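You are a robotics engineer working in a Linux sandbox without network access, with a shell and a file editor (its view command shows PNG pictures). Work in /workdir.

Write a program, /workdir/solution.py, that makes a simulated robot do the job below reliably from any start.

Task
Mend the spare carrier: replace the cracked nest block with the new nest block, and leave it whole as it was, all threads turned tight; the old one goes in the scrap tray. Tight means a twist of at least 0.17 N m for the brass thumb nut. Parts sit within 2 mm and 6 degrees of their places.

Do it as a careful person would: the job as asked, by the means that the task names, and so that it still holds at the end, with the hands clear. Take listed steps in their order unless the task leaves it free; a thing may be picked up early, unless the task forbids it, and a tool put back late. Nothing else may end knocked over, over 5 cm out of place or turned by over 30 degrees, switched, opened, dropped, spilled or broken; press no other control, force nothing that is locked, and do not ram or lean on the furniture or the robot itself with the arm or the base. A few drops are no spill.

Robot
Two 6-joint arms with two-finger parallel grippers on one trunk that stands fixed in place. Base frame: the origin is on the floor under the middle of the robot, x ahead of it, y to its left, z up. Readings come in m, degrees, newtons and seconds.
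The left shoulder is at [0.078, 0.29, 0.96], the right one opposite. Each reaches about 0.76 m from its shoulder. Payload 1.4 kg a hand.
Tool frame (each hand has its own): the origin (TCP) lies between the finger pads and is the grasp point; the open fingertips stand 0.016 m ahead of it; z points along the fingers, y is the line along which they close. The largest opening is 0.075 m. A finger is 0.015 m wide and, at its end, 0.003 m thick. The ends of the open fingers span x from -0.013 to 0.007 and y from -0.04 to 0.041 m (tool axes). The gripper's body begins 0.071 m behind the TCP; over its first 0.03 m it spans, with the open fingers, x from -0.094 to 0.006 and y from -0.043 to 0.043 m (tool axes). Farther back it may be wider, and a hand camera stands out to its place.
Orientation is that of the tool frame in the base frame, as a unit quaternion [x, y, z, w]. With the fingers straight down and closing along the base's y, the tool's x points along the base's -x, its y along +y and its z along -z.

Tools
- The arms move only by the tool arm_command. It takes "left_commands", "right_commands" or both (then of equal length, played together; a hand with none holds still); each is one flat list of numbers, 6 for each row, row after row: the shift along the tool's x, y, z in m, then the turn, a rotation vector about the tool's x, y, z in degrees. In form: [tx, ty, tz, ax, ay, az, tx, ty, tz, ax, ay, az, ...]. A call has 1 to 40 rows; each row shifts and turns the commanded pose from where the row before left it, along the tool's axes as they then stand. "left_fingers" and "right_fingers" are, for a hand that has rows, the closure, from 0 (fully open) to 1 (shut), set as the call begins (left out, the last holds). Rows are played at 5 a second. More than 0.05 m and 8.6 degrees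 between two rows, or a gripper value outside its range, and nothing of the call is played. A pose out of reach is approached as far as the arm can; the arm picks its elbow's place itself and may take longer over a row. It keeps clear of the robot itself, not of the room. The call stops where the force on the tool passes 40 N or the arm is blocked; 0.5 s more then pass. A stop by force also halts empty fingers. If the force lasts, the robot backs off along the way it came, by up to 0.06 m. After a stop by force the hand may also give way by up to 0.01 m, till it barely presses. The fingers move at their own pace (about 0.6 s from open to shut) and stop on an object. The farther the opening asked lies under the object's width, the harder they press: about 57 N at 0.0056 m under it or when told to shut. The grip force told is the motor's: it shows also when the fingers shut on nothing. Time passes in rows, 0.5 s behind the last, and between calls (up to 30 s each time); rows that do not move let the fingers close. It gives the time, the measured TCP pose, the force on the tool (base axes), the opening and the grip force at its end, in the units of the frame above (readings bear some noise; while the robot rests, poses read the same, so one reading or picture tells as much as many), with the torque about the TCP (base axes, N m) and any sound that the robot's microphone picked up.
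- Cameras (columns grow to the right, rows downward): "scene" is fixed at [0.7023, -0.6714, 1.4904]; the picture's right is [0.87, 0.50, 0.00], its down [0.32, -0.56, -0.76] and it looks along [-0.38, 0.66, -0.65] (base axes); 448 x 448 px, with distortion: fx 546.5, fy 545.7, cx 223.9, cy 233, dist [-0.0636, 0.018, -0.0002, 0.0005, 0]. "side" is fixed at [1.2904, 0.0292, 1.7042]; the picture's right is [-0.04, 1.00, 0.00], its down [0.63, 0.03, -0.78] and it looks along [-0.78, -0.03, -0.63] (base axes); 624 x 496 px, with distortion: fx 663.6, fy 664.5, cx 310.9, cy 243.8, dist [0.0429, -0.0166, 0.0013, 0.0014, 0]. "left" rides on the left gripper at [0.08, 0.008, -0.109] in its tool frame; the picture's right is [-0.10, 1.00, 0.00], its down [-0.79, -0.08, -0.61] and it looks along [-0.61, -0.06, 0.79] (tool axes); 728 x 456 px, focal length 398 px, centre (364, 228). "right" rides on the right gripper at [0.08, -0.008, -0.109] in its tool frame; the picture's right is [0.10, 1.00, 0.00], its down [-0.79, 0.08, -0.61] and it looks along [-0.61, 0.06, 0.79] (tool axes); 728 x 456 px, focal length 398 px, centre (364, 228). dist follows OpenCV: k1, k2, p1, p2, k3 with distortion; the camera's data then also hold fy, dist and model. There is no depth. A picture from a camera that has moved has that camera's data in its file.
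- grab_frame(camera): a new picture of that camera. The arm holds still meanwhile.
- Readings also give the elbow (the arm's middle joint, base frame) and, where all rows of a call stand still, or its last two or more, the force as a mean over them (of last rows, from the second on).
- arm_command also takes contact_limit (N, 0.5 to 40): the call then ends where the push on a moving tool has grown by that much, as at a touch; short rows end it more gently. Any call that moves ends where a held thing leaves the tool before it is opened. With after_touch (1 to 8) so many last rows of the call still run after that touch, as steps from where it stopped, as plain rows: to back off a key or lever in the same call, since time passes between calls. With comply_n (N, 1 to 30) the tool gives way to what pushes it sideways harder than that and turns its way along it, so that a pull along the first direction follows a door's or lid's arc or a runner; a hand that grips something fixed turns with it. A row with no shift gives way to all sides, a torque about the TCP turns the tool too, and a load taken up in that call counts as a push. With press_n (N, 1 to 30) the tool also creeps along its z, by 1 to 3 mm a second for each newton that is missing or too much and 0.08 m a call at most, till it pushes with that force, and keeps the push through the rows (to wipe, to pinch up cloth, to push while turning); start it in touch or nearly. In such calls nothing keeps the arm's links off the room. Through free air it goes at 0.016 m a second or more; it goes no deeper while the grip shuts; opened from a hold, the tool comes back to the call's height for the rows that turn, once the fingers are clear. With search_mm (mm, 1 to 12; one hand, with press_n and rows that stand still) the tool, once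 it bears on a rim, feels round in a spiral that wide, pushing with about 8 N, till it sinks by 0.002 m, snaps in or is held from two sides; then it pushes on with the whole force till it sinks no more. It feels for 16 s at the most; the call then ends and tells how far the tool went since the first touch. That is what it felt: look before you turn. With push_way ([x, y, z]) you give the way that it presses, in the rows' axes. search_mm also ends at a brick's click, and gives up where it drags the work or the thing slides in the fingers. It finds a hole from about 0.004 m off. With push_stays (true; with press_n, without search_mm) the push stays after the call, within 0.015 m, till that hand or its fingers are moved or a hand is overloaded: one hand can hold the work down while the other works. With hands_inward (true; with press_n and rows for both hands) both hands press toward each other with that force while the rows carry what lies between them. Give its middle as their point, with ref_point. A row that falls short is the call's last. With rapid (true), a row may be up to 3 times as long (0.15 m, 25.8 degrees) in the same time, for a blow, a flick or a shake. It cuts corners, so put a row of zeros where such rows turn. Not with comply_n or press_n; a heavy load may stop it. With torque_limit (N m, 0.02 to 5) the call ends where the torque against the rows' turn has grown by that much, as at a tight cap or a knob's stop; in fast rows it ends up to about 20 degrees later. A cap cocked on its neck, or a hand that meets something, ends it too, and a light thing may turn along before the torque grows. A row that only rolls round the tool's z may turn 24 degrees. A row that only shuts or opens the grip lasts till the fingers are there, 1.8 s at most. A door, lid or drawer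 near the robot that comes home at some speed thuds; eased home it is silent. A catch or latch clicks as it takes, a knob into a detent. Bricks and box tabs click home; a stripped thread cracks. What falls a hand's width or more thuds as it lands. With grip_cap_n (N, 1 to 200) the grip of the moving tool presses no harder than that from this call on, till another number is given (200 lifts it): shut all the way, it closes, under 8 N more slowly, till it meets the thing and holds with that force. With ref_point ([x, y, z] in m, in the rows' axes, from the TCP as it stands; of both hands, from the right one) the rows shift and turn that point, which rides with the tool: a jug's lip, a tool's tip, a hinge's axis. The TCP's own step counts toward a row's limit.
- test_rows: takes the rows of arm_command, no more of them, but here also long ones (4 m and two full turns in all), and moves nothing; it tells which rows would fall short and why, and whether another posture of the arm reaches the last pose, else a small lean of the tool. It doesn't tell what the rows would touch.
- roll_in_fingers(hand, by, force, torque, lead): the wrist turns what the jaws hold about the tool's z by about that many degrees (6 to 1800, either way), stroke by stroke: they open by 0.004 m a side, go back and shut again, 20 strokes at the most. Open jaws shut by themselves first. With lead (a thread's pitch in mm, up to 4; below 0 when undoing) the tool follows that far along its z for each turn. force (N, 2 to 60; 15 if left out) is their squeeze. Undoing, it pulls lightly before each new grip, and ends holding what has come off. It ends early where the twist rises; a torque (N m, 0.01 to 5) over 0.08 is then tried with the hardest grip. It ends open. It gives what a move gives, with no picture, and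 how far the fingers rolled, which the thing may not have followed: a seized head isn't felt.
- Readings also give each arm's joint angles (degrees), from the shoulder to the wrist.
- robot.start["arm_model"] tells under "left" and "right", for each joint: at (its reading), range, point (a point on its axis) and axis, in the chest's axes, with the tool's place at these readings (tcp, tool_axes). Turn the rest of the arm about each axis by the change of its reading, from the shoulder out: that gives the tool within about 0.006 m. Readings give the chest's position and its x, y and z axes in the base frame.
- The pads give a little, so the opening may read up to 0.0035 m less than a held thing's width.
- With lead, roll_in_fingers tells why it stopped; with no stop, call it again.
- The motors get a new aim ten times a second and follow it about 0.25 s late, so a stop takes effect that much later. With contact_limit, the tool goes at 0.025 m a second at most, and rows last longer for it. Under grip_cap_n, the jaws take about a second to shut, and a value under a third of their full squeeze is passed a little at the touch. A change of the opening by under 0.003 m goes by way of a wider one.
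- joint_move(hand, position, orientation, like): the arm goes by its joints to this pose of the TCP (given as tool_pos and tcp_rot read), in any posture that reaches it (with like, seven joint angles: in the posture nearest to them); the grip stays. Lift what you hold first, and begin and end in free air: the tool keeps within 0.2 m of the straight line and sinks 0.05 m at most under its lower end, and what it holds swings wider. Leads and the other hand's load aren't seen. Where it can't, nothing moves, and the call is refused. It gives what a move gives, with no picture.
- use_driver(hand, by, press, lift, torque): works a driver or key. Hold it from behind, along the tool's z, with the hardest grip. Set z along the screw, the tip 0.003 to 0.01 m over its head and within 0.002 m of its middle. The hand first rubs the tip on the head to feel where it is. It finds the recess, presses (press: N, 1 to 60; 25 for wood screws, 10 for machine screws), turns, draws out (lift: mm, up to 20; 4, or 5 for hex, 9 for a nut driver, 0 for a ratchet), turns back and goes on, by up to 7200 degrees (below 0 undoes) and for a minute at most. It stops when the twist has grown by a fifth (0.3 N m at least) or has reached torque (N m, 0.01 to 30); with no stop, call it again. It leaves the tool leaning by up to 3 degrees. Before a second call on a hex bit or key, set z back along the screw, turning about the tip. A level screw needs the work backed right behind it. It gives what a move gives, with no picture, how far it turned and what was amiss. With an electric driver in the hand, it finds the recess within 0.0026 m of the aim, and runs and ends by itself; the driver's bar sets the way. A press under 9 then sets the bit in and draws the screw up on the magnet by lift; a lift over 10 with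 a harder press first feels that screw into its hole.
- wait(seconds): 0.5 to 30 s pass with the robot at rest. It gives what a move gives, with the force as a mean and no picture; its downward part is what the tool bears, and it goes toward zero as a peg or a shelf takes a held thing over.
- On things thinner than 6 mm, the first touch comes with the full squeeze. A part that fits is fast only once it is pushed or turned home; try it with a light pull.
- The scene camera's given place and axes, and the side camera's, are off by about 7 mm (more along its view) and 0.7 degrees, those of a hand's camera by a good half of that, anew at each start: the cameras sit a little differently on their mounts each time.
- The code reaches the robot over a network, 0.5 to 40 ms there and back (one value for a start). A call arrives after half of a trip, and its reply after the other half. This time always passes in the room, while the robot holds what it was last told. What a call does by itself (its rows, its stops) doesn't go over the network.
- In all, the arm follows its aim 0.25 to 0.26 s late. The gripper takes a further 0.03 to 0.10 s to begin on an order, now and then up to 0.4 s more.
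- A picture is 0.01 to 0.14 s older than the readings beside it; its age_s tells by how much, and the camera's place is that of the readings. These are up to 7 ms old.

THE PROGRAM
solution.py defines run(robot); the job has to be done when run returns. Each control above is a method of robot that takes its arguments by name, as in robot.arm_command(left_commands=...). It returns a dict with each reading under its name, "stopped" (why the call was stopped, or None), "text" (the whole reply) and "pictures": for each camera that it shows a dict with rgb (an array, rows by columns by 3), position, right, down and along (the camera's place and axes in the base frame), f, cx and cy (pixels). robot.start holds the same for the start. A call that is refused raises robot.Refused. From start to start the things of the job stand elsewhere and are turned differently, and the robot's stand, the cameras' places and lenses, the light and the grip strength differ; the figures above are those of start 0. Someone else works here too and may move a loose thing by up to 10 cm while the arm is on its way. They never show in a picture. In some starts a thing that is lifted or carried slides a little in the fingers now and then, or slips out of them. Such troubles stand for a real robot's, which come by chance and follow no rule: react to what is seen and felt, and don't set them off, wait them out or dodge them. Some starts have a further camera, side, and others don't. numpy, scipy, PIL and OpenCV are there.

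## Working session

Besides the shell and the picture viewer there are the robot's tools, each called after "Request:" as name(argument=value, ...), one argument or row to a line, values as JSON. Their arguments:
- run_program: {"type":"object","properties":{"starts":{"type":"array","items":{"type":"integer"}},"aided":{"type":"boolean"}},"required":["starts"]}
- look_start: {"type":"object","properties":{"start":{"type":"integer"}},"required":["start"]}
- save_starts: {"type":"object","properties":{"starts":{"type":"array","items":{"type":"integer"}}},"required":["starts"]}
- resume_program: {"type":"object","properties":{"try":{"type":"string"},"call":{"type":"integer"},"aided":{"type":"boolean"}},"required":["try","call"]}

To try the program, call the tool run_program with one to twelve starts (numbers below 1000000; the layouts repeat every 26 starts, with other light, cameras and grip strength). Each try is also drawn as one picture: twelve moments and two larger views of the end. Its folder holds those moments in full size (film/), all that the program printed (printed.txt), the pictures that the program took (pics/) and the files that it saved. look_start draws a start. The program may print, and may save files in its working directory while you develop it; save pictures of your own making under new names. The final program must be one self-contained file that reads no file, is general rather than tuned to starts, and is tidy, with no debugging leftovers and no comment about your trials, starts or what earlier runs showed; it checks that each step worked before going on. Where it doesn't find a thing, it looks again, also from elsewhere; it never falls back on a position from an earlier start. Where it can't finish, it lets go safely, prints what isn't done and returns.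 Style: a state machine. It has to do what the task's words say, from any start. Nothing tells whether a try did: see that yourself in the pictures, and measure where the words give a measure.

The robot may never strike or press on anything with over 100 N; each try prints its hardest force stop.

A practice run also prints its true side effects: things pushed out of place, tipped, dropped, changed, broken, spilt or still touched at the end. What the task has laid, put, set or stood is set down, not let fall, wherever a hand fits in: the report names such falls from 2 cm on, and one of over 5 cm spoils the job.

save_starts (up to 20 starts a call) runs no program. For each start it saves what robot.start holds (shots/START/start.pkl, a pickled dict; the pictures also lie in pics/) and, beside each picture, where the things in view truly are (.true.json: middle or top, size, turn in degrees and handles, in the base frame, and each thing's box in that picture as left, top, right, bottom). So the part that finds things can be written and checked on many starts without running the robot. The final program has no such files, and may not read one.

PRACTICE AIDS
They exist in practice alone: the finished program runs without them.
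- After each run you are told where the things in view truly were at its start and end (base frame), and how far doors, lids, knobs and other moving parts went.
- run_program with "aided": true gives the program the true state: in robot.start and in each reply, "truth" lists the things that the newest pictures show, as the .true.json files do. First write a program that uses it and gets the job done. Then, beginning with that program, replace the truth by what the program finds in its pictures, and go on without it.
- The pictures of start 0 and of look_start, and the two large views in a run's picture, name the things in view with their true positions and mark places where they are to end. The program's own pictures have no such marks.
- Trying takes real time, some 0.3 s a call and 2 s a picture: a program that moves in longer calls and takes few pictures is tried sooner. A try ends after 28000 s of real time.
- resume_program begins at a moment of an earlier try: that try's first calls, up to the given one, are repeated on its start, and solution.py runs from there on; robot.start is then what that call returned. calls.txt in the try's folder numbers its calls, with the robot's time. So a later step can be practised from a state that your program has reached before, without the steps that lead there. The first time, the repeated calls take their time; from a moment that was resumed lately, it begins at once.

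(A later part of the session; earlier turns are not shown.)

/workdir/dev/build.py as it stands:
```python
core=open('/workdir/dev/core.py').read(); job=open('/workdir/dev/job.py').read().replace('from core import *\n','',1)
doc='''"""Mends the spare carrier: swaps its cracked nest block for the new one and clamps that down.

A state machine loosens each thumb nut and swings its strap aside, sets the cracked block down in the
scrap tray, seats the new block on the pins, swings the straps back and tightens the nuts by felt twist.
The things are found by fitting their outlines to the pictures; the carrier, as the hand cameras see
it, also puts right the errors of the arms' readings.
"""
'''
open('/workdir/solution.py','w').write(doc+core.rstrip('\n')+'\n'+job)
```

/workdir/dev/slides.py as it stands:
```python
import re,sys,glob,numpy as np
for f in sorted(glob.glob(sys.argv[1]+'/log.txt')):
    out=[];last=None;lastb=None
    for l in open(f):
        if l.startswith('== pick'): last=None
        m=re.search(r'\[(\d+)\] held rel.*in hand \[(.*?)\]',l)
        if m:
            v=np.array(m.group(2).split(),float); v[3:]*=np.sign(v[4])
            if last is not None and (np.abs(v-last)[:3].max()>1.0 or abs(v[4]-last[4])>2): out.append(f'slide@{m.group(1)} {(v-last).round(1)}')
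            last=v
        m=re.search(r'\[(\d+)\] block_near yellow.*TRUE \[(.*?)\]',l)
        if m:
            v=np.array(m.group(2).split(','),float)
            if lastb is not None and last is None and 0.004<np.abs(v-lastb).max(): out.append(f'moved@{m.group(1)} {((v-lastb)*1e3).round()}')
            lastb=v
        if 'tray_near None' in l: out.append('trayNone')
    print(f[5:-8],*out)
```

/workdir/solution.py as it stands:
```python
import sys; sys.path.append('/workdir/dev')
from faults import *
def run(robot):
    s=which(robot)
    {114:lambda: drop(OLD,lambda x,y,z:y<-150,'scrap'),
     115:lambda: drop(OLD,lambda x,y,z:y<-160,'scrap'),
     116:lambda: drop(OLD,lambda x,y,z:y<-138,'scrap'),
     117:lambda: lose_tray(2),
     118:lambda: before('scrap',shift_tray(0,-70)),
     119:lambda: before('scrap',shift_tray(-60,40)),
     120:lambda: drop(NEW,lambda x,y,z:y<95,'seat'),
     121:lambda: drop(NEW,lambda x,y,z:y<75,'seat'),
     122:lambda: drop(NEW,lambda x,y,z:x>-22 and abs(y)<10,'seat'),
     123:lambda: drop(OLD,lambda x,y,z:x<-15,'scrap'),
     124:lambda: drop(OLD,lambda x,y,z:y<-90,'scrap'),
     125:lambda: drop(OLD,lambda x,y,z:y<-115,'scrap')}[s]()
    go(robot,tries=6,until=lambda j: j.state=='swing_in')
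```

Request:
run_program(
  starts=[114,115,116,117,118,119,120,121,122,123,124,125],
  aided=true,
)

```text
start 114: the program ran to its end; ended at 378 s after 266 calls; force stops 0; side effects: none; picture: runs/035_start114/film.png
truly, at the start (base frame, m): new nest block middle [0.458, 0.142, 0.819], turned -59.0 degrees; strap clamp middle [0.418, -0.038, 0.838], turned -90.0 degrees; strap clamp middle [0.418, -0.142, 0.838], turned -90.0 degrees; brass thumb nut middle [0.418, -0.038, 0.851], turned -90.0 degrees; brass thumb nut middle [0.418, -0.142, 0.851], turned -90.0 degrees; cracked nest block middle [0.418, -0.09, 0.836], turned -90.0 degrees; scrap tray top [0.418, -0.3, 0.804], turned -90.0 degrees; spare carrier middle [0.418, -0.09, 0.828], turned -90.0 degrees; scrap tray middle [0.418, -0.3, 0.816], turned -90.0 degrees; spare part tray middle [0.455, 0.14, 0.804], turned -59.0 degrees; return button middle [0.594, 0.248, 0.855], slid to -0.0 (shut 0.0, open 0.003); test button middle [0.592, 0.345, 0.843], slid to -0.0 (shut 0.0, open 0.003); store button middle [0.592, 0.378, 0.843], slid to -0.0 (shut 0.0, open 0.003); feed button middle [0.594, 0.195, 0.855], slid to -0.0 (shut 0.0, open 0.003); timer dial middle [0.594, -0.18, 0.859], turned to -60.0 degrees (shut -60.0, open 60.0); trim dial middle [0.6, 0.432, 0.849], turned to 0.0 degrees (shut -90.0, open 90.0)
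truly, at the end (base frame, m): new nest block middle [0.414, -0.091, 0.836], turned -91.0 degrees; strap clamp middle [0.416, -0.039, 0.828], turned -2.0 degrees; strap clamp middle [0.413, -0.144, 0.828], turned -180.0 degrees; brass thumb nut middle [0.415, -0.039, 0.856], turned 8.0 degrees; brass thumb nut middle [0.413, -0.143, 0.856], turned -60.0 degrees; cracked nest block middle [0.415, -0.301, 0.818], turned -91.0 degrees; scrap tray top [0.418, -0.3, 0.804], turned -90.0 degrees; spare carrier middle [0.414, -0.091, 0.828], turned -91.0 degrees; timer dial middle [0.594, -0.18, 0.859], turned to -60.0 degrees (shut -60.0, open 60.0); scrap tray middle [0.418, -0.3, 0.816], turned -90.0 degrees; red reject box middle [0.634, -0.075, 0.817], turned -93.0 degrees; spare part tray middle [0.455, 0.14, 0.804], turned -59.0 degrees; start button middle [0.592, -0.275, 0.853], slid to -0.0 (shut 0.0, open 0.003); green pass box middle [0.63, 0.025, 0.817], turned -88.0 degrees; emergency stop button middle [0.61, 0.128, 0.881], slid to 0.0 (shut 0.0, open 0.007); curing box middle [0.665, -0.225, 0.828], turned -90.0 degrees
truly, parts that move: return button slides from 0 (shut) to 3 (open) mm: -0 at the start, -0 to -0 on the way, -0 at the end; test button slides from 0 (shut) to 3 (open) mm: -0 at the start, -0 to -0 on the way, -0 at the end; store button slides from 0 (shut) to 3 (open) mm: -0 at the start, -0 to -0 on the way, -0 at the end; feed button slides from 0 (shut) to 3 (open) mm: -0 at the start, -0 to -0 on the way, -0 at the end; timer dial turns from -60 (shut) to 60 (open) degrees: -60 at the start, -60 to -60 on the way, -60 at the end; trim dial turns from -90 (shut) to 90 (open) degrees: 0 at the start, 0 to 0 on the way, 0 at the end;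 start button slides from 0 (shut) to 3 (open) mm: -0 at the start, -0 to -0 on the way, -0 at the end; emergency stop button slides from 0 (shut) to 7 (open) mm: 0 at the start, 0 to 0 on the way, 0 at the end
scrap: the held thing has left

start 115: the program ran to its end; ended at 367 s after 256 calls; force stops 0; side effects: none; picture: runs/035_start115/film.png
truly, at the start (base frame, m): new nest block middle [0.51, 0.178, 0.819], turned -106.0 degrees; strap clamp middle [0.468, 0.012, 0.838], turned -90.0 degrees; strap clamp middle [0.468, -0.092, 0.838], turned -90.0 degrees; brass thumb nut middle [0.468, 0.012, 0.851], turned -90.0 degrees; brass thumb nut middle [0.468, -0.092, 0.851], turned -90.0 degrees; cracked nest block middle [0.468, -0.04, 0.836], turned -90.0 degrees; scrap tray top [0.468, -0.25, 0.804], turned -90.0 degrees; spare carrier middle [0.468, -0.04, 0.828], turned -90.0 degrees; scrap tray middle [0.468, -0.25, 0.816], turned -90.0 degrees; spare part tray middle [0.506, 0.179, 0.804], turned -106.0 degrees; timer dial middle [0.644, -0.13, 0.859], turned to -60.0 degrees (shut -60.0, open 60.0); start button middle [0.642, -0.225, 0.853], slid to -0.0 (shut 0.0, open 0.003); emergency stop button middle [0.66, 0.178, 0.881], slid to 0.0 (shut 0.0, open 0.007); feed button middle [0.644, 0.245, 0.855], slid to -0.0 (shut 0.0, open 0.003)
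truly, at the end (base frame, m): new nest block middle [0.466, -0.04, 0.836], turned -90.0 degrees; strap clamp middle [0.465, 0.013, 0.828], turned 0.0 degrees; strap clamp middle [0.465, -0.093, 0.828], turned -179.0 degrees; brass thumb nut middle [0.466, 0.012, 0.856], turned -27.0 degrees; brass thumb nut middle [0.466, -0.092, 0.856], turned -6.0 degrees; cracked nest block middle [0.445, -0.219, 0.818], turned -96.0 degrees; scrap tray top [0.468, -0.25, 0.804], turned -90.0 degrees; spare carrier middle [0.466, -0.04, 0.828], turned -90.0 degrees; timer dial middle [0.644, -0.13, 0.859], turned to -60.0 degrees (shut -60.0, open 60.0); scrap tray middle [0.468, -0.25, 0.816], turned -90.0 degrees; spare part tray middle [0.506, 0.179, 0.804], turned -106.0 degrees; red reject box middle [0.684, -0.025, 0.817], turned -93.0 degrees; start button middle [0.642, -0.225, 0.853], slid to -0.0 (shut 0.0, open 0.003); green pass box middle [0.68, 0.075, 0.817], turned -88.0 degrees; emergency stop button middle [0.66, 0.178, 0.881], slid to 0.0 (shut 0.0, open 0.007); curing box middle [0.715, -0.175, 0.828], turned -90.0 degrees
truly, parts that move: timer dial turns from -60 (shut) to 60 (open) degrees: -60 at the start, -60 to -60 on the way, -60 at the end; start button slides from 0 (shut) to 3 (open) mm: -0 at the start, -0 to -0 on the way, -0 at the end; emergency stop button slides from 0 (shut) to 7 (open) mm: 0 at the start, 0 to 0 on the way, 0 at the end; feed button slides from 0 (shut) to 3 (open) mm: -0 at the start, -0 to -0 on the way, -0 at the end; store button slides from 0 (shut) to 3 (open) mm: -0 at the start, -0 to -0 on the way, -0 at the end; trim dial turns from -90 (shut) to 90 (open) degrees: 0 at the start, 0 to 0 on the way, 0 at the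 end; test button slides from 0 (shut) to 3 (open) mm: -0 at the start, -0 to -0 on the way, -0 at the end; return button slides from 0 (shut) to 3 (open) mm: -0 at the start, -0 to -0 on the way, -0 at the end
scrap: the held thing has left

start 116: the program ran to its end; ended at 385 s after 280 calls; force stops 0; side effects: none; picture: runs/035_start116/film.png
truly, at the start (base frame, m): new nest block middle [0.39, 0.258, 0.819], turned -68.0 degrees; strap clamp middle [0.418, 0.062, 0.838], turned -90.0 degrees; strap clamp middle [0.418, -0.042, 0.838], turned -90.0 degrees; brass thumb nut middle [0.418, 0.062, 0.851], turned -90.0 degrees; brass thumb nut middle [0.418, -0.042, 0.851], turned -90.0 degrees; cracked nest block middle [0.418, 0.01, 0.836], turned -90.0 degrees; scrap tray top [0.418, -0.2, 0.804], turned -90.0 degrees; spare part tray middle [0.393, 0.239, 0.804], turned -104.0 degrees; spare carrier middle [0.418, 0.01, 0.828], turned -90.0 degrees; scrap tray middle [0.418, -0.2, 0.816], turned -90.0 degrees; emergency stop button middle [0.61, 0.228, 0.881], slid to 0.0 (shut 0.0, open 0.007); feed button middle [0.594, 0.295, 0.855], slid to -0.0 (shut 0.0, open 0.003); timer dial middle [0.594, -0.08, 0.859], turned to -60.0 degrees (shut -60.0, open 60.0); start button middle [0.592, -0.175, 0.853], slid to -0.0 (shut 0.0, open 0.003); green pass box middle [0.63, 0.125, 0.817], turned -88.0 degrees; return button middle [0.594, 0.348, 0.855], slid to -0.0 (shut 0.0, open 0.003)
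truly, at the end (base frame, m): new nest block middle [0.416, 0.009, 0.836], turned -91.0 degrees; strap clamp middle [0.416, 0.062, 0.828], turned -1.0 degrees; strap clamp middle [0.415, -0.043, 0.828], turned 180.0 degrees; brass thumb nut middle [0.417, 0.061, 0.856], turned 21.0 degrees; brass thumb nut middle [0.416, -0.043, 0.856], turned -8.0 degrees; cracked nest block middle [0.415, -0.203, 0.818], turned -90.0 degrees; scrap tray top [0.418, -0.2, 0.804], turned -90.0 degrees; spare carrier middle [0.416, 0.009, 0.828], turned -90.0 degrees; timer dial middle [0.594, -0.08, 0.859], turned to -60.0 degrees (shut -60.0, open 60.0); scrap tray middle [0.418, -0.2, 0.816], turned -90.0 degrees; spare part tray middle [0.393, 0.239, 0.804], turned -104.0 degrees; red reject box middle [0.634, 0.025, 0.817], turned -93.0 degrees; start button middle [0.592, -0.175, 0.853], slid to -0.0 (shut 0.0, open 0.003); green pass box middle [0.63, 0.125, 0.817], turned -88.0 degrees; emergency stop button middle [0.61, 0.228, 0.881], slid to 0.0 (shut 0.0, open 0.007); curing box middle [0.665, -0.125, 0.828], turned -90.0 degrees
truly, parts that move: emergency stop button slides from 0 (shut) to 7 (open) mm: 0 at the start, 0 to 0 on the way, 0 at the end; feed button slides from 0 (shut) to 3 (open) mm: -0 at the start, -0 to -0 on the way, -0 at the end; timer dial turns from -60 (shut) to 60 (open) degrees: -60 at the start, -60 to -60 on the way, -60 at the end; start button slides from 0 (shut) to 3 (open) mm: -0 at the start, -0 to -0 on the way, -0 at the end; return button slides from 0 (shut) to 3 (open) mm: -0 at the start, -0 to -0 on the way, -0 at the end; store button slides from 0 (shut) to 3 (open) mm: -0 at the start, -0 to -0 on the way, -0 at the end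; test button slides from 0 (shut) to 3 (open) mm: -0 at the start, -0 to -0 on the way, -0 at the end; nest switch turns from 0 (shut) to 90 (open) degrees: 0 at the start, 0 to 0 on the way, 0 at the end
scrap: the held thing has left

start 117: the program ran to its end; ended at 410 s after 299 calls; force stops 0; side effects: none; picture: runs/035_start117/film.png
truly, at the start (base frame, m): new nest block middle [0.433, 0.077, 0.819], turned -92.0 degrees; strap clamp middle [0.468, -0.038, 0.838], turned -90.0 degrees; strap clamp middle [0.468, -0.142, 0.838], turned -90.0 degrees; brass thumb nut middle [0.468, -0.038, 0.851], turned -90.0 degrees; brass thumb nut middle [0.468, -0.142, 0.851], turned -90.0 degrees; cracked nest block middle [0.468, -0.09, 0.836], turned -90.0 degrees; scrap tray top [0.468, -0.3, 0.804], turned -90.0 degrees; spare carrier middle [0.468, -0.09, 0.828], turned -90.0 degrees; scrap tray middle [0.468, -0.3, 0.816], turned -90.0 degrees; spare part tray middle [0.468, 0.09, 0.804], turned -103.0 degrees; return button middle [0.644, 0.248, 0.855], slid to -0.0 (shut 0.0, open 0.003); test button middle [0.642, 0.345, 0.843], slid to -0.0 (shut 0.0, open 0.003); store button middle [0.642, 0.378, 0.843], slid to -0.0 (shut 0.0, open 0.003); feed button middle [0.644, 0.195, 0.855], slid to -0.0 (shut 0.0, open 0.003); timer dial middle [0.644, -0.18, 0.859], turned to -60.0 degrees (shut -60.0, open 60.0); start button middle [0.642, -0.275, 0.853], slid to -0.0 (shut 0.0, open 0.003)
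truly, at the end (base frame, m): new nest block middle [0.466, -0.091, 0.836], turned -90.0 degrees; strap clamp middle [0.467, -0.038, 0.828], turned -1.0 degrees; strap clamp middle [0.466, -0.143, 0.828], turned -179.0 degrees; brass thumb nut middle [0.466, -0.039, 0.856], turned 20.0 degrees; brass thumb nut middle [0.466, -0.143, 0.856], turned 8.0 degrees; cracked nest block middle [0.466, -0.3, 0.818], turned -91.0 degrees; scrap tray top [0.468, -0.3, 0.804], turned -90.0 degrees; spare carrier middle [0.466, -0.091, 0.828], turned -90.0 degrees; spare part tray middle [0.468, 0.09, 0.804], turned -103.0 degrees; timer dial middle [0.644, -0.18, 0.859], turned to -60.0 degrees (shut -60.0, open 60.0); scrap tray middle [0.468, -0.3, 0.816], turned -90.0 degrees; red reject box middle [0.684, -0.075, 0.817], turned -93.0 degrees; start button middle [0.642, -0.275, 0.853], slid to -0.0 (shut 0.0, open 0.003); green pass box middle [0.68, 0.025, 0.817], turned -88.0 degrees; emergency stop button middle [0.66, 0.128, 0.881], slid to 0.0 (shut 0.0, open 0.007); curing box middle [0.715, -0.225, 0.828], turned -90.0 degrees
truly, parts that move: return button slides from 0 (shut) to 3 (open) mm: -0 at the start, -0 to -0 on the way, -0 at the end; test button slides from 0 (shut) to 3 (open) mm: -0 at the start, -0 to -0 on the way, -0 at the end; store button slides from 0 (shut) to 3 (open) mm: -0 at the start, -0 to -0 on the way, -0 at the end; feed button slides from 0 (shut) to 3 (open) mm: -0 at the start, -0 to -0 on the way, -0 at the end; timer dial turns from -60 (shut) to 60 (open) degrees: -60 at the start, -60 to -60 on the way, -60 at the end; start button slides from 0 (shut) to 3 (open) mm: -0 at the start, -0 to -0 on the way, -0 at the end; curing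 box lid turns from 0 (shut) to 105 (open) degrees: -0 at the start, -0 to -0 on the way, -0 at the end; emergency stop button slides from 0 (shut) to 7 (open) mm: 0 at the start, 0 to 0 on the way, 0 at the end
scrap: the scrap tray is not to be seen
scrap: the scrap tray is not to be seen

start 118: the program ran to its end; ended at 367 s after 260 calls; force stops 0; side effects: none; picture: runs/035_start118/film.png
truly, at the start (base frame, m): new nest block middle [0.452, 0.301, 0.819], turned -75.0 degrees; strap clamp middle [0.418, 0.162, 0.838], turned -90.0 degrees; strap clamp middle [0.418, 0.058, 0.838], turned -90.0 degrees; brass thumb nut middle [0.418, 0.162, 0.851], turned -90.0 degrees; brass thumb nut middle [0.418, 0.058, 0.851], turned -90.0 degrees; cracked nest block middle [0.418, 0.11, 0.836], turned -90.0 degrees; scrap tray top [0.418, -0.1, 0.804], turned -90.0 degrees; scrap tray middle [0.418, -0.1, 0.816], turned -90.0 degrees; spare part tray middle [0.448, 0.3, 0.804], turned -75.0 degrees; spare carrier middle [0.418, 0.11, 0.828], turned -90.0 degrees; start button middle [0.592, -0.075, 0.853], slid to -0.0 (shut 0.0, open 0.003); emergency stop button middle [0.61, 0.328, 0.881], slid to 0.0 (shut 0.0, open 0.007); curing box cord middle [0.721, -0.152, 0.823]; feed button middle [0.594, 0.395, 0.855], slid to -0.0 (shut 0.0, open 0.003); timer dial middle [0.594, 0.02, 0.859], turned to -60.0 degrees (shut -60.0, open 60.0); green pass box middle [0.63, 0.225, 0.817], turned -88.0 degrees
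truly, at the end (base frame, m): new nest block middle [0.415, 0.111, 0.836], turned -90.0 degrees; strap clamp middle [0.414, 0.163, 0.828], turned 0.0 degrees; strap clamp middle [0.414, 0.058, 0.828], turned -179.0 degrees; brass thumb nut middle [0.414, 0.163, 0.856], turned 50.0 degrees; brass thumb nut middle [0.415, 0.059, 0.856], turned 12.0 degrees; cracked nest block middle [0.426, -0.086, 0.818], turned -90.0 degrees; scrap tray top [0.418, -0.1, 0.804], turned -90.0 degrees; spare carrier middle [0.415, 0.111, 0.828], turned -90.0 degrees; timer dial middle [0.594, 0.02, 0.859], turned to -60.0 degrees (shut -60.0, open 60.0); spare part tray middle [0.448, 0.3, 0.804], turned -75.0 degrees; scrap tray middle [0.418, -0.1, 0.816], turned -90.0 degrees; red reject box middle [0.634, 0.125, 0.817], turned -93.0 degrees; start button middle [0.592, -0.075, 0.853], slid to -0.0 (shut 0.0, open 0.003); green pass box middle [0.63, 0.225, 0.817], turned -88.0 degrees; emergency stop button middle [0.61, 0.328, 0.881], slid to 0.0 (shut 0.0, open 0.007); curing box middle [0.665, -0.025, 0.828], turned -90.0 degrees
truly, parts that move: start button slides from 0 (shut) to 3 (open) mm: -0 at the start, -0 to -0 on the way, -0 at the end; emergency stop button slides from 0 (shut) to 7 (open) mm: 0 at the start, 0 to 0 on the way, 0 at the end; feed button slides from 0 (shut) to 3 (open) mm: -0 at the start, -0 to -0 on the way, -0 at the end; timer dial turns from -60 (shut) to 60 (open) degrees: -60 at the start, -60 to -60 on the way, -60 at the end; test button slides from 0 (shut) to 3 (open) mm: -0 at the start, -0 to -0 on the way, -0 at the end; store button slides from 0 (shut) to 3 (open) mm: -0 at the start, -0 to -0 on the way, -0 at the end; trim dial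 turns from -90 (shut) to 90 (open) degrees: 0 at the start, 0 to 0 on the way, 0 at the end; curing box lid turns from 0 (shut) to 105 (open) degrees: -0 at the start, -0 to -0 on the way, -0 at the end

start 119: the program ran to its end; ended at 382 s after 282 calls; force stops 0; side effects: none; picture: runs/035_start119/film.png
truly, at the start (base frame, m): new nest block middle [0.518, 0.165, 0.819], turned -109.0 degrees; strap clamp middle [0.468, 0.012, 0.838], turned -90.0 degrees; strap clamp middle [0.468, -0.092, 0.838], turned -90.0 degrees; brass thumb nut middle [0.468, 0.012, 0.851], turned -90.0 degrees; brass thumb nut middle [0.468, -0.092, 0.851], turned -90.0 degrees; cracked nest block middle [0.468, -0.04, 0.836], turned -90.0 degrees; scrap tray top [0.468, -0.25, 0.804], turned -90.0 degrees; scrap tray middle [0.468, -0.25, 0.816], turned -90.0 degrees; spare carrier middle [0.468, -0.04, 0.828], turned -90.0 degrees; spare part tray middle [0.514, 0.166, 0.804], turned -109.0 degrees; timer dial middle [0.644, -0.13, 0.859], turned to -60.0 degrees (shut -60.0, open 60.0); start button middle [0.642, -0.225, 0.853], slid to -0.0 (shut 0.0, open 0.003); emergency stop button middle [0.66, 0.178, 0.881], slid to 0.0 (shut 0.0, open 0.007)
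truly, at the end (base frame, m): new nest block middle [0.466, -0.041, 0.836], turned -90.0 degrees; strap clamp middle [0.467, 0.012, 0.828], turned -1.0 degrees; strap clamp middle [0.466, -0.093, 0.828], turned -179.0 degrees; brass thumb nut middle [0.467, 0.012, 0.856], turned 9.0 degrees; brass thumb nut middle [0.466, -0.092, 0.856], turned 5.0 degrees; cracked nest block middle [0.465, -0.249, 0.818], turned -90.0 degrees; scrap tray top [0.468, -0.25, 0.804], turned -90.0 degrees; spare carrier middle [0.467, -0.04, 0.828], turned -90.0 degrees; timer dial middle [0.644, -0.13, 0.859], turned to -60.0 degrees (shut -60.0, open 60.0); scrap tray middle [0.468, -0.25, 0.816], turned -90.0 degrees; spare part tray middle [0.514, 0.166, 0.804], turned -109.0 degrees; red reject box middle [0.684, -0.025, 0.817], turned -93.0 degrees; start button middle [0.642, -0.225, 0.853], slid to -0.0 (shut 0.0, open 0.003); green pass box middle [0.68, 0.075, 0.817], turned -88.0 degrees; emergency stop button middle [0.66, 0.178, 0.881], slid to 0.0 (shut 0.0, open 0.007); curing box middle [0.715, -0.175, 0.828], turned -90.0 degrees
truly, parts that move: timer dial turns from -60 (shut) to 60 (open) degrees: -60 at the start, -60 to -60 on the way, -60 at the end; start button slides from 0 (shut) to 3 (open) mm: -0 at the start, -0 to -0 on the way, -0 at the end; emergency stop button slides from 0 (shut) to 7 (open) mm: 0 at the start, 0 to 0 on the way, 0 at the end; trim dial turns from -90 (shut) to 90 (open) degrees: 0 at the start, 0 to 0 on the way, 0 at the end; feed button slides from 0 (shut) to 3 (open) mm: -0 at the start, -0 to -0 on the way, -0 at the end; return button slides from 0 (shut) to 3 (open) mm: -0 at the start, -0 to -0 on the way, -0 at the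 end; curing box lid turns from 0 (shut) to 105 (open) degrees: -0 at the start, -0 to -0 on the way, -0 at the end; nest switch turns from 0 (shut) to 90 (open) degrees: 0 at the start, 0 to 0 on the way, 0 at the end

start 120: the program ran to its end; ended at 412 s after 294 calls; force stops 0; side effects: none; picture: runs/035_start120/film.png
truly, at the start (base frame, m): new nest block middle [0.566, 0.299, 0.814], turned 119.0 degrees; strap clamp middle [0.468, 0.112, 0.838], turned -90.0 degrees; strap clamp middle [0.468, 0.008, 0.838], turned -90.0 degrees; brass thumb nut middle [0.468, 0.112, 0.851], turned -90.0 degrees; brass thumb nut middle [0.468, 0.008, 0.851], turned -90.0 degrees; cracked nest block middle [0.468, 0.06, 0.836], turned -90.0 degrees; scrap tray top [0.468, -0.15, 0.804], turned -90.0 degrees; scrap tray middle [0.468, -0.15, 0.816], turned -90.0 degrees; spare carrier middle [0.468, 0.06, 0.828], turned -90.0 degrees; spare part tray middle [0.468, 0.265, 0.804], turned -90.0 degrees; start button middle [0.642, -0.125, 0.853], slid to -0.0 (shut 0.0, open 0.003); timer dial middle [0.644, -0.03, 0.859], turned to -60.0 degrees (shut -60.0, open 60.0); curing box cord middle [0.771, -0.202, 0.823]; curing box middle [0.715, -0.075, 0.828], turned -90.0 degrees; emergency stop button middle [0.66, 0.278, 0.881], slid to 0.0 (shut 0.0, open 0.007); curing box lid middle [0.749, -0.075, 0.884], turned to -0.0 degrees (shut 0.0, open 105.0)
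truly, at the end (base frame, m): new nest block middle [0.467, 0.06, 0.836], turned 90.0 degrees; strap clamp middle [0.466, 0.112, 0.828], turned -2.0 degrees; strap clamp middle [0.467, 0.008, 0.828], turned -178.0 degrees; brass thumb nut middle [0.467, 0.112, 0.856], turned 12.0 degrees; brass thumb nut middle [0.467, 0.008, 0.856], turned 7.0 degrees; cracked nest block middle [0.463, -0.152, 0.818], turned -90.0 degrees; scrap tray top [0.468, -0.15, 0.804], turned -90.0 degrees; spare carrier middle [0.467, 0.06, 0.828], turned -90.0 degrees; timer dial middle [0.644, -0.03, 0.859], turned to -60.0 degrees (shut -60.0, open 60.0); scrap tray middle [0.468, -0.15, 0.816], turned -90.0 degrees; spare part tray middle [0.468, 0.265, 0.804], turned -90.0 degrees; red reject box middle [0.684, 0.075, 0.817], turned -93.0 degrees; start button middle [0.642, -0.125, 0.853], slid to -0.0 (shut 0.0, open 0.003); green pass box middle [0.68, 0.175, 0.817], turned -88.0 degrees; emergency stop button middle [0.66, 0.278, 0.881], slid to 0.0 (shut 0.0, open 0.007); curing box middle [0.715, -0.075, 0.828], turned -90.0 degrees
truly, parts that move: start button slides from 0 (shut) to 3 (open) mm: -0 at the start, -0 to -0 on the way, -0 at the end; timer dial turns from -60 (shut) to 60 (open) degrees: -60 at the start, -60 to -60 on the way, -60 at the end; emergency stop button slides from 0 (shut) to 7 (open) mm: 0 at the start, 0 to 0 on the way, 0 at the end; curing box lid turns from 0 (shut) to 105 (open) degrees: -0 at the start, -0 to -0 on the way, -0 at the end; test button slides from 0 (shut) to 3 (open) mm: -0 at the start, -0 to -0 on the way, -0 at the end; return button slides from 0 (shut) to 3 (open) mm: -0 at the start, -0 to -0 on the way, -0 at the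 end; store button slides from 0 (shut) to 3 (open) mm: -0 at the start, -0 to -0 on the way, -0 at the end; feed button slides from 0 (shut) to 3 (open) mm: -0 at the start, -0 to -0 on the way, -0 at the end
seat: the held thing has left

start 121: the program ran to its end; ended at 379 s after 263 calls; force stops 0; side effects: none; picture: runs/035_start121/film.png
truly, at the start (base frame, m): new nest block middle [0.456, 0.277, 0.819], turned 24.0 degrees; strap clamp middle [0.418, 0.112, 0.838], turned -90.0 degrees; strap clamp middle [0.418, 0.008, 0.838], turned -90.0 degrees; brass thumb nut middle [0.418, 0.112, 0.851], turned -90.0 degrees; brass thumb nut middle [0.418, 0.008, 0.851], turned -90.0 degrees; cracked nest block middle [0.418, 0.06, 0.836], turned -90.0 degrees; scrap tray top [0.418, -0.15, 0.804], turned -90.0 degrees; spare part tray middle [0.475, 0.276, 0.804], turned -73.0 degrees; scrap tray middle [0.418, -0.15, 0.816], turned -90.0 degrees; spare carrier middle [0.418, 0.06, 0.828], turned -90.0 degrees; emergency stop button middle [0.61, 0.278, 0.881], slid to 0.0 (shut 0.0, open 0.007); feed button middle [0.594, 0.345, 0.855], slid to -0.0 (shut 0.0, open 0.003); return button middle [0.594, 0.398, 0.855], slid to -0.0 (shut 0.0, open 0.003); green pass box middle [0.63, 0.175, 0.817], turned -88.0 degrees; timer dial middle [0.594, -0.03, 0.859], turned to -60.0 degrees (shut -60.0, open 60.0); start button middle [0.592, -0.125, 0.853], slid to -0.0 (shut 0.0, open 0.003)
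truly, at the end (base frame, m): new nest block middle [0.417, 0.06, 0.836], turned 89.0 degrees; strap clamp middle [0.416, 0.112, 0.828], turned -1.0 degrees; strap clamp middle [0.416, 0.007, 0.828], turned -179.0 degrees; brass thumb nut middle [0.417, 0.112, 0.856], turned 8.0 degrees; brass thumb nut middle [0.417, 0.008, 0.856], turned 10.0 degrees; cracked nest block middle [0.414, -0.153, 0.818], turned -90.0 degrees; scrap tray top [0.418, -0.15, 0.804], turned -90.0 degrees; spare carrier middle [0.417, 0.06, 0.828], turned -90.0 degrees; timer dial middle [0.594, -0.03, 0.859], turned to -60.0 degrees (shut -60.0, open 60.0); scrap tray middle [0.418, -0.15, 0.816], turned -90.0 degrees; spare part tray middle [0.475, 0.276, 0.804], turned -73.0 degrees; red reject box middle [0.634, 0.075, 0.817], turned -93.0 degrees; start button middle [0.592, -0.125, 0.853], slid to -0.0 (shut 0.0, open 0.003); green pass box middle [0.63, 0.175, 0.817], turned -88.0 degrees; emergency stop button middle [0.61, 0.278, 0.881], slid to 0.0 (shut 0.0, open 0.007); curing box middle [0.665, -0.075, 0.828], turned -90.0 degrees
truly, parts that move: emergency stop button slides from 0 (shut) to 7 (open) mm: 0 at the start, 0 to 0 on the way, 0 at the end; feed button slides from 0 (shut) to 3 (open) mm: -0 at the start, -0 to -0 on the way, -0 at the end; return button slides from 0 (shut) to 3 (open) mm: -0 at the start, -0 to -0 on the way, -0 at the end; timer dial turns from -60 (shut) to 60 (open) degrees: -60 at the start, -60 to -60 on the way, -60 at the end; start button slides from 0 (shut) to 3 (open) mm: -0 at the start, -0 to -0 on the way, -0 at the end; test button slides from 0 (shut) to 3 (open) mm: -0 at the start, -0 to -0 on the way, -0 at the end; store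 button slides from 0 (shut) to 3 (open) mm: -0 at the start, -0 to -0 on the way, -0 at the end; trim dial turns from -90 (shut) to 90 (open) degrees: 0 at the start, 0 to 0 on the way, 0 at the end
seat: the held thing has left

start 122: the program ran to its end; ended at 409 s after 285 calls; force stops 0; side effects: none; picture: runs/035_start122/film.png
truly, at the start (base frame, m): new nest block middle [0.464, 0.21, 0.819], turned -10.0 degrees; strap clamp middle [0.418, 0.012, 0.838], turned -90.0 degrees; strap clamp middle [0.418, -0.092, 0.838], turned -90.0 degrees; brass thumb nut middle [0.418, 0.012, 0.851], turned -90.0 degrees; brass thumb nut middle [0.418, -0.092, 0.851], turned -90.0 degrees; cracked nest block middle [0.418, -0.04, 0.836], turned -90.0 degrees; scrap tray top [0.418, -0.25, 0.804], turned -90.0 degrees; scrap tray middle [0.418, -0.25, 0.816], turned -90.0 degrees; spare carrier middle [0.418, -0.04, 0.828], turned -90.0 degrees; spare part tray middle [0.474, 0.177, 0.804], turned -99.0 degrees; timer dial middle [0.594, -0.13, 0.859], turned to -60.0 degrees (shut -60.0, open 60.0); start button middle [0.592, -0.225, 0.853], slid to -0.0 (shut 0.0, open 0.003); emergency stop button middle [0.61, 0.178, 0.881], slid to 0.0 (shut 0.0, open 0.007); feed button middle [0.594, 0.245, 0.855], slid to -0.0 (shut 0.0, open 0.003); curing box middle [0.665, -0.175, 0.828], turned -90.0 degrees; red reject box middle [0.634, -0.025, 0.817], turned -93.0 degrees
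truly, at the end (base frame, m): new nest block middle [0.415, -0.04, 0.836], turned -90.0 degrees; strap clamp middle [0.415, 0.012, 0.828], turned -1.0 degrees; strap clamp middle [0.415, -0.093, 0.828], turned -180.0 degrees; brass thumb nut middle [0.416, 0.012, 0.856], turned 1.0 degrees; brass thumb nut middle [0.415, -0.092, 0.856], turned -34.0 degrees; cracked nest block middle [0.414, -0.252, 0.818], turned -91.0 degrees; scrap tray top [0.418, -0.25, 0.804], turned -90.0 degrees; spare carrier middle [0.416, -0.04, 0.828], turned -90.0 degrees; timer dial middle [0.594, -0.13, 0.859], turned to -60.0 degrees (shut -60.0, open 60.0); scrap tray middle [0.418, -0.25, 0.816], turned -90.0 degrees; spare part tray middle [0.474, 0.177, 0.804], turned -99.0 degrees; red reject box middle [0.634, -0.025, 0.817], turned -93.0 degrees; start button middle [0.592, -0.225, 0.853], slid to -0.0 (shut 0.0, open 0.003); green pass box middle [0.63, 0.075, 0.817], turned -88.0 degrees; emergency stop button middle [0.61, 0.178, 0.881], slid to 0.0 (shut 0.0, open 0.007); curing box middle [0.665, -0.175, 0.828], turned -90.0 degrees
truly, parts that move: timer dial turns from -60 (shut) to 60 (open) degrees: -60 at the start, -60 to -60 on the way, -60 at the end; start button slides from 0 (shut) to 3 (open) mm: -0 at the start, -0 to -0 on the way, -0 at the end; emergency stop button slides from 0 (shut) to 7 (open) mm: 0 at the start, 0 to 0 on the way, 0 at the end; feed button slides from 0 (shut) to 3 (open) mm: -0 at the start, -0 to -0 on the way, -0 at the end; store button slides from 0 (shut) to 3 (open) mm: -0 at the start, -0 to -0 on the way, -0 at the end; trim dial turns from -90 (shut) to 90 (open) degrees: 0 at the start, 0 to 0 on the way, 0 at the end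; test button slides from 0 (shut) to 3 (open) mm: -0 at the start, -0 to -0 on the way, -0 at the end; return button slides from 0 (shut) to 3 (open) mm: -0 at the start, -0 to -0 on the way, -0 at the end
seat: the held thing has left
seat: the block is not seen in the fingers
seat: the right arm stopped short: stopped in row 4 (right hand): the held thing left the tool; the commanded pose is now the measured one

start 123: the program ran to its end; ended at 381 s after 269 calls; force stops 0; side effects: none; picture: runs/035_start123/film.png
truly, at the start (base frame, m): new nest block middle [0.371, 0.315, 0.819], turned 106.0 degrees; strap clamp middle [0.368, 0.112, 0.838], turned -90.0 degrees; strap clamp middle [0.368, 0.008, 0.838], turned -90.0 degrees; brass thumb nut middle [0.368, 0.112, 0.851], turned -90.0 degrees; brass thumb nut middle [0.368, 0.008, 0.851], turned -90.0 degrees; cracked nest block middle [0.368, 0.06, 0.836], turned -90.0 degrees; scrap tray top [0.368, -0.15, 0.804], turned -90.0 degrees; scrap tray middle [0.368, -0.15, 0.816], turned -90.0 degrees; start button middle [0.542, -0.125, 0.853], slid to -0.0 (shut 0.0, open 0.003); spare part tray middle [0.38, 0.3, 0.804], turned -64.0 degrees; spare carrier middle [0.368, 0.06, 0.828], turned -90.0 degrees; emergency stop button middle [0.56, 0.278, 0.881], slid to 0.0 (shut 0.0, open 0.007); curing box cord middle [0.671, -0.202, 0.823]; feed button middle [0.544, 0.345, 0.855], slid to -0.0 (shut 0.0, open 0.003); timer dial middle [0.544, -0.03, 0.859], turned to -60.0 degrees (shut -60.0, open 60.0); curing box middle [0.615, -0.075, 0.828], turned -90.0 degrees
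truly, at the end (base frame, m): new nest block middle [0.365, 0.061, 0.836], turned 91.0 degrees; strap clamp middle [0.363, 0.114, 0.828], turned 0.0 degrees; strap clamp middle [0.366, 0.01, 0.828], turned -180.0 degrees; brass thumb nut middle [0.364, 0.113, 0.856], turned 50.0 degrees; brass thumb nut middle [0.366, 0.009, 0.856], turned -10.0 degrees; cracked nest block middle [0.37, -0.151, 0.818], turned -121.0 degrees; scrap tray top [0.368, -0.15, 0.804], turned -90.0 degrees; spare carrier middle [0.365, 0.061, 0.828], turned -89.0 degrees; timer dial middle [0.544, -0.03, 0.859], turned to -60.0 degrees (shut -60.0, open 60.0); scrap tray middle [0.368, -0.15, 0.816], turned -90.0 degrees; red reject box middle [0.584, 0.075, 0.817], turned -93.0 degrees; spare part tray middle [0.38, 0.3, 0.804], turned -64.0 degrees; start button middle [0.542, -0.125, 0.853], slid to -0.0 (shut 0.0, open 0.003); green pass box middle [0.58, 0.175, 0.817], turned -88.0 degrees; emergency stop button middle [0.56, 0.278, 0.881], slid to 0.0 (shut 0.0, open 0.007); curing box middle [0.615, -0.075, 0.828], turned -90.0 degrees
truly, parts that move: start button slides from 0 (shut) to 3 (open) mm: -0 at the start, -0 to -0 on the way, -0 at the end; emergency stop button slides from 0 (shut) to 7 (open) mm: 0 at the start, 0 to 0 on the way, 0 at the end; feed button slides from 0 (shut) to 3 (open) mm: -0 at the start, -0 to -0 on the way, -0 at the end; timer dial turns from -60 (shut) to 60 (open) degrees: -60 at the start, -60 to -60 on the way, -60 at the end; curing box lid turns from 0 (shut) to 105 (open) degrees: -0 at the start, -0 to -0 on the way, -0 at the end; test button slides from 0 (shut) to 3 (open) mm: -0 at the start, -0 to -0 on the way, -0 at the end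; return button slides from 0 (shut) to 3 (open) mm: -0 at the start, -0 to -0 on the way, -0 at the end; store button slides from 0 (shut) to 3 (open) mm: -0 at the start, -0 to -0 on the way, -0 at the end
scrap: the held thing has left

start 124: the program ran to its end; ended at 395 s after 296 calls; force stops 0; side effects: none; picture: runs/035_start124/film.png
truly, at the start (base frame, m): new nest block middle [0.386, 0.196, 0.819], turned -90.0 degrees; strap clamp middle [0.418, 0.012, 0.838], turned -90.0 degrees; strap clamp middle [0.418, -0.092, 0.838], turned -90.0 degrees; brass thumb nut middle [0.418, 0.012, 0.851], turned -90.0 degrees; brass thumb nut middle [0.418, -0.092, 0.851], turned -90.0 degrees; cracked nest block middle [0.418, -0.04, 0.836], turned -90.0 degrees; scrap tray top [0.418, -0.25, 0.804], turned -90.0 degrees; spare carrier middle [0.418, -0.04, 0.828], turned -90.0 degrees; scrap tray middle [0.418, -0.25, 0.816], turned -90.0 degrees; spare part tray middle [0.382, 0.196, 0.804], turned -90.0 degrees; timer dial middle [0.594, -0.13, 0.859], turned to -60.0 degrees (shut -60.0, open 60.0); start button middle [0.592, -0.225, 0.853], slid to -0.0 (shut 0.0, open 0.003); emergency stop button middle [0.61, 0.178, 0.881], slid to 0.0 (shut 0.0, open 0.007); feed button middle [0.594, 0.245, 0.855], slid to -0.0 (shut 0.0, open 0.003); red reject box middle [0.634, -0.025, 0.817], turned -93.0 degrees; curing box middle [0.665, -0.175, 0.828], turned -90.0 degrees
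truly, at the end (base frame, m): new nest block middle [0.417, -0.041, 0.836], turned -90.0 degrees; strap clamp middle [0.417, 0.012, 0.828], turned -1.0 degrees; strap clamp middle [0.417, -0.093, 0.828], turned -179.0 degrees; brass thumb nut middle [0.418, 0.012, 0.856], turned -5.0 degrees; brass thumb nut middle [0.418, -0.092, 0.856], turned -6.0 degrees; cracked nest block middle [0.415, -0.253, 0.818], turned -91.0 degrees; scrap tray top [0.418, -0.25, 0.804], turned -90.0 degrees; spare carrier middle [0.418, -0.04, 0.828], turned -90.0 degrees; timer dial middle [0.594, -0.13, 0.859], turned to -60.0 degrees (shut -60.0, open 60.0); scrap tray middle [0.418, -0.25, 0.816], turned -90.0 degrees; red reject box middle [0.634, -0.025, 0.817], turned -93.0 degrees; spare part tray middle [0.382, 0.196, 0.804], turned -90.0 degrees; start button middle [0.592, -0.225, 0.853], slid to -0.0 (shut 0.0, open 0.003); green pass box middle [0.63, 0.075, 0.817], turned -88.0 degrees; emergency stop button middle [0.61, 0.178, 0.881], slid to 0.0 (shut 0.0, open 0.007); curing box middle [0.665, -0.175, 0.828], turned -90.0 degrees
truly, parts that move: timer dial turns from -60 (shut) to 60 (open) degrees: -60 at the start, -60 to -60 on the way, -60 at the end; start button slides from 0 (shut) to 3 (open) mm: -0 at the start, -0 to -0 on the way, -0 at the end; emergency stop button slides from 0 (shut) to 7 (open) mm: 0 at the start, 0 to 0 on the way, 0 at the end; feed button slides from 0 (shut) to 3 (open) mm: -0 at the start, -0 to -0 on the way, -0 at the end; store button slides from 0 (shut) to 3 (open) mm: -0 at the start, -0 to -0 on the way, -0 at the end; test button slides from 0 (shut) to 3 (open) mm: -0 at the start, -0 to -0 on the way, -0 at the end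; trim dial turns from -90 (shut) to 90 (open) degrees: 0 at the start, 0 to 0 on the way, 0 at the end; return button slides from 0 (shut) to 3 (open) mm: -0 at the start, -0 to -0 on the way, -0 at the end
scrap: the held thing has left

start 125: the program ran to its end; ended at 435 s after 320 calls; force stops 0; side effects: none; picture: runs/035_start125/film.png
truly, at the start (base frame, m): new nest block middle [0.516, 0.358, 0.819], turned -76.0 degrees; strap clamp middle [0.468, 0.162, 0.838], turned -90.0 degrees; strap clamp middle [0.468, 0.058, 0.838], turned -90.0 degrees; brass thumb nut middle [0.468, 0.162, 0.851], turned -90.0 degrees; brass thumb nut middle [0.468, 0.058, 0.851], turned -90.0 degrees; cracked nest block middle [0.468, 0.11, 0.836], turned -90.0 degrees; scrap tray top [0.468, -0.1, 0.804], turned -90.0 degrees; spare carrier middle [0.468, 0.11, 0.828], turned -90.0 degrees; scrap tray middle [0.468, -0.1, 0.816], turned -90.0 degrees; spare part tray middle [0.512, 0.357, 0.804], turned -76.0 degrees; start button middle [0.642, -0.075, 0.853], slid to -0.0 (shut 0.0, open 0.003); timer dial middle [0.644, 0.02, 0.859], turned to -60.0 degrees (shut -60.0, open 60.0); emergency stop button middle [0.66, 0.328, 0.881], slid to 0.0 (shut 0.0, open 0.007)
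truly, at the end (base frame, m): new nest block middle [0.467, 0.11, 0.836], turned -90.0 degrees; strap clamp middle [0.466, 0.162, 0.828], turned -2.0 degrees; strap clamp middle [0.467, 0.057, 0.828], turned -179.0 degrees; brass thumb nut middle [0.467, 0.162, 0.856], turned 7.0 degrees; brass thumb nut middle [0.467, 0.058, 0.856], turned 10.0 degrees; cracked nest block middle [0.468, -0.08, 0.818], turned -134.0 degrees; scrap tray top [0.468, -0.1, 0.804], turned -90.0 degrees; spare carrier middle [0.467, 0.11, 0.828], turned -90.0 degrees; timer dial middle [0.644, 0.02, 0.859], turned to -60.0 degrees (shut -60.0, open 60.0); scrap tray middle [0.468, -0.1, 0.816], turned -90.0 degrees; red reject box middle [0.684, 0.125, 0.817], turned -93.0 degrees; start button middle [0.642, -0.075, 0.853], slid to -0.0 (shut 0.0, open 0.003); spare part tray middle [0.512, 0.357, 0.804], turned -76.0 degrees; green pass box middle [0.68, 0.225, 0.817], turned -88.0 degrees; emergency stop button middle [0.66, 0.328, 0.881], slid to 0.0 (shut 0.0, open 0.007); curing box middle [0.715, -0.025, 0.828], turned -90.0 degrees
truly, parts that move: start button slides from 0 (shut) to 3 (open) mm: -0 at the start, -0 to -0 on the way, -0 at the end; timer dial turns from -60 (shut) to 60 (open) degrees: -60 at the start, -60 to -60 on the way, -60 at the end; emergency stop button slides from 0 (shut) to 7 (open) mm: 0 at the start, 0 to 0 on the way, 0 at the end; return button slides from 0 (shut) to 3 (open) mm: -0 at the start, -0 to -0 on the way, -0 at the end; feed button slides from 0 (shut) to 3 (open) mm: -0 at the start, -0 to -0 on the way, -0 at the end; test button slides from 0 (shut) to 3 (open) mm: -0 at the start, -0 to -0 on the way, -0 at the end; store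 button slides from 0 (shut) to 3 (open) mm: -0 at the start, -0 to -0 on the way, -0 at the end; curing box lid turns from 0 (shut) to 105 (open) degrees: -0 at the start, -0 to -0 on the way, -0 at the end
scrap: the held thing has left
```

```bash
cd /workdir; sed -n '/FAULT/,$p' runs/035_start122/log.txt | cut -c1-210 | head -70; python3 dev/slides.py 'runs/035*' | cut -c1-200
```

```text
   FAULT drop at [-21.   3.  12.   1.   1.  -0.]
   [215] jaws 0 -> 42.9 tip [-17.9   2.3  33.3] F [-0.9 -1.3 -0.1]
!! seat: the held thing has left
== seat end -1 yellow call 215 clock 332 real 551
!! seat: the block is not seen in the fingers
== pick end -1 yellow call 222 clock 342 real 561
   [225] block_near yellow [357.1 -35.3 820.9] rel [-56.4   3.9  -1.1  -0.3   0.2   1.4] TRUE [0.364, -0.037, 0.836] -90.0 tilt 0
   plan_pick ('right', 28, np.float64(1.0910830179830309), np.True_)
   [228] block_near yellow [356.6 -33.  822. ] rel [-56.9   6.2  -0.    0.    0.    1.5] TRUE [0.364, -0.037, 0.836] -90.0 tilt 0
   [230] settle miss [-0.1  0.4  0.4  0.1 -0.2  0.2] F [-3.1 -4.4 -1. ]
   [231] block_near yellow [357.4 -32.2 824.2] rel [-56.2   7.    2.2   0.1   0.1   1.7] TRUE [0.364, -0.037, 0.836] -90.0 tilt 0
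   [232] settle miss [ 0.2  0.4  0.1  0.2  0.1 -0.2] F [0.  0.  3.2]
   [233] jaws 0 -> 43.2 tip [-48.4   3.4  19.5] F [-1.8 -2.4  2.8]
   [235] held rel [-54.5   1.6  13.4  -0.4   0.9   1. ] in hand [  12.4    0.1   29.8    0.4 -151.2    0.1] TRUE [0.362, -0.038, 0.848] -90.0 tilt 1
   [236] settle miss [ 0.1 -0.4 -0.   0.1 -0.5 -0. ] F [-0.7 -2.2 -3.3]
== seat end -1 yellow call 236 clock 357 real 580
   [238] held rel [-56.3  -2.4  15.1  -0.6   0.7   0.5] in hand [  12.4    0.1   29.8    0.4 -151.2    0. ] TRUE [0.359, -0.04, 0.85] -90.0 tilt 1
   [238] see right C [409.3 -35.4] 0.6 tip [-52.7  -0.3  34.2] op 43.2 TRUE [0.416, -0.04, 0.828] -90.0 tilt 0
   [242] settle miss [-0.2 -1.1 -0.4  0.5  0.1 -0. ] F [-2.  -2.3  0.6]
   STOP call 243 stopped in row 4 (right hand): the held thing left the tool; the commanded pose is now the measured one | clock: 364.4 left_opening: 0.055 left_finger_force: 0.1 right_opening: 0.0 right_finger
   NOTE call 243 stopped in row 4 (right hand): the held thing left the tool; the commanded pose is now the measured one
!! seat: the right arm stopped short: stopped in row 4 (right hand): the held thing left the tool; the commanded pose is now the measured one
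   [244] jaws 4.0 -> 3.8 tip [-14.    3.8  37.2] F [0.9 0.7 0.1]
== pick end -1 yellow call 247 clock 371 real 594
   [250] block_near yellow [373.4 -35.6 820.2] rel [-35.8   0.2  -1.8  -0.1   0.3   3.9] TRUE [0.38, -0.038, 0.836] -87.0 tilt 0
   plan_pick ('right', 28, np.float64(4.47257479282601), np.True_)
   [253] block_near yellow [372.4 -32.9 821.5] rel [-36.8   2.9  -0.5  -0.1  -0.1   3.9] TRUE [0.38, -0.038, 0.836] -87.0 tilt 0
   [254] settle miss [ 0.8  1.1  2.3  0.4 -0.   0.2] F [ 0.7 -1.1  1.9]
   [255] block_near yellow [373.  -31.4 821.5] rel [-36.2   4.4  -0.5   0.2  -0.1   4.1] TRUE [0.38, -0.038, 0.836] -87.0 tilt 0
   [257] settle miss [-1.3 -1.2 -0.8 -0.3  0.3  0.1] F [0.3 0.8 1.5]
   [258] jaws 0 -> 43.2 tip [-31.9   4.3  18.4] F [-0.2 -0.4  1.4]
   [260] held rel [-40.1   1.3  14.4  -0.8   1.3   4.1] in hand [  13.4    0.    28.4   -0.3 -151.1    0.3] TRUE [0.377, -0.04, 0.85] -87.0 tilt 1
   [261] settle miss [ 0.4  0.2 -0.2  0.4 -0.7 -0. ] F [-2.  -1.8 -2.2]
== seat end -1 yellow call 261 clock 386 real 611
   [263] held rel [-54.2  -1.4  16.2  -0.1   0.3   0.2] in hand [  13.3    0.1   28.4   -0.3 -151.1    0.3] TRUE [0.362, -0.041, 0.852] -90.0 tilt 0
   [263] see right C [409.4 -35.7] 0.5 tip [-48.7  -0.7  35.3] op 43.2 TRUE [0.416, -0.04, 0.828] -90.0 tilt 0
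   [265] settle miss [ 0.8  0.3 -0.6  0.5 -0.4 -0.1] F [-4.7 -4.4 -0.9]
   [267] settle miss [ 1.3  0.3  1.2  0.  -0.3 -0.2] F [-4.5 -3.1 -1.5]
   [268] held rel [-1.  -0.5 15.6 -0.2  0.3  0.2] in hand [  13.3    0.    28.5   -0.3 -151.1    0.3] TRUE [0.416, -0.042, 0.852] -91.0 tilt 0
   [268] see right C [409.4 -35.1] 0.7 tip [ 5.4 -2.2 35. ] op 43.2 TRUE [0.416, -0.04, 0.828] -90.0 tilt 0
   [272] settle miss [-0.3 -0.   0.  -0.1 -0.1 -0. ] F [1.1 0.8 1.6]
   [273] held rel [ 0.1 -0.2 10.5 -0.1  0.2 -0. ] in hand [  13.3    0.    28.5   -0.2 -151.1    0.2] TRUE [0.417, -0.041, 0.847] -91.0 tilt 0
   [273] see right C [408.7 -35.1] 0.8 tip [ 7.4 -0.5 30.5] op 43.2 TRUE [0.416, -0.04, 0.828] -90.0 tilt 0
   [276] settle miss [-0.   0.1  0.7  0.  -0.1  0.2] F [ 3.8  3.6 -1.1]
   [277] held rel [-0.4 -0.2 10.1  0.   0.1 -0.2] in hand [  13.3    0.    28.4   -0.3 -151.1    0.3] TRUE [0.415, -0.041, 0.845] -91.0 tilt 0
   [277] see right C [408.7 -35. ] 0.8 tip [ 5.5 -0.4 28.5] op 43.2 TRUE [0.416, -0.04, 0.828] -90.0 tilt 0
   [279] held rel [-0.5  0.4 -1.  -0.1  0.4  0.1] in hand [  13.3    0.    28.5   -0.3 -151.     0.3] TRUE [0.415, -0.04, 0.836] -90.0 tilt 0
   [279] see right C [408.7 -35.1] 0.8 tip [ 5.3  0.5 19.2] op 43.2 TRUE [0.416, -0.04, 0.828] -90.0 tilt 0
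   [285] see right C [408.7 -35.6] 0.7 tip [-14.9   3.   83.2] op 57.3 TRUE [0.416, -0.04, 0.828] -90.0 tilt 0
   [285] block_near yellow [408.2 -35.2 822.2] rel [-0.5  0.4  0.2  0.  -0.   0.2] TRUE [0.415, -0.04, 0.836] -90.0 tilt 0
== swing_in end 1 yellow call 285 clock 409 real 642
== end call 285 clock 409 real 642
035_start114 slide@232 [ 0.8 -0.2  1.9  0.   1.4  0.4]
035_start115
035_start116 slide@234 [ 2.5  0.   4.5 -1.2  0.3 -0.1]
035_start117
035_start118 trayNone
035_start119 trayNone
035_start120 trayNone slide@222 [ 0.8 -0.1  3.4  0.1  1.8  0. ] moved@262 [-153. -138.   14.]
035_start121 moved@233 [-102. -145.   17.]
035_start122 moved@225 [-100. -247.   17.] moved@250 [16. -1.  0.]
035_start123 slide@250 [ 0.2 -0.2  5.6  0.4  7.4  0.8]
035_start124
035_start125
```

```bash
cd /workdir && python3 dev/build.py && cmp solution.py dev/final_b.py && python3 - <<'EOF'
import ast,re
s=open('/workdir/solution.py').read(); t=ast.parse(s)
names=[n.name for n in ast.walk(t) if isinstance(n,(ast.FunctionDef,ast.ClassDef))]
for n in ast.walk(t):
    if isinstance(n,ast.Assign):
        for x in ast.walk(n.targets[0]):
            if isinstance(x,ast.Name) and x.id.isupper(): names.append(x.id)
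print('used once only:',[n for n in set(names) if len(re.findall(r'\b'+n+r'\b',s))<2])
print([l.strip() for l in s.split('\n') if 'print(' in l])
EOF
```

```text
used once only: ['NUT_HEIGHT']
["print('Not done: %s.' % '; '.join(self.left_to_do) if self.left_to_do else 'The carrier is mended.')", "print('%s: %s' % (key[0], trouble))", "print('%s: %s' % (action.__name__, trouble))", "print('inspect: a strap lies at %.0f degrees and %.0f mm' % (angle, height))"]
```

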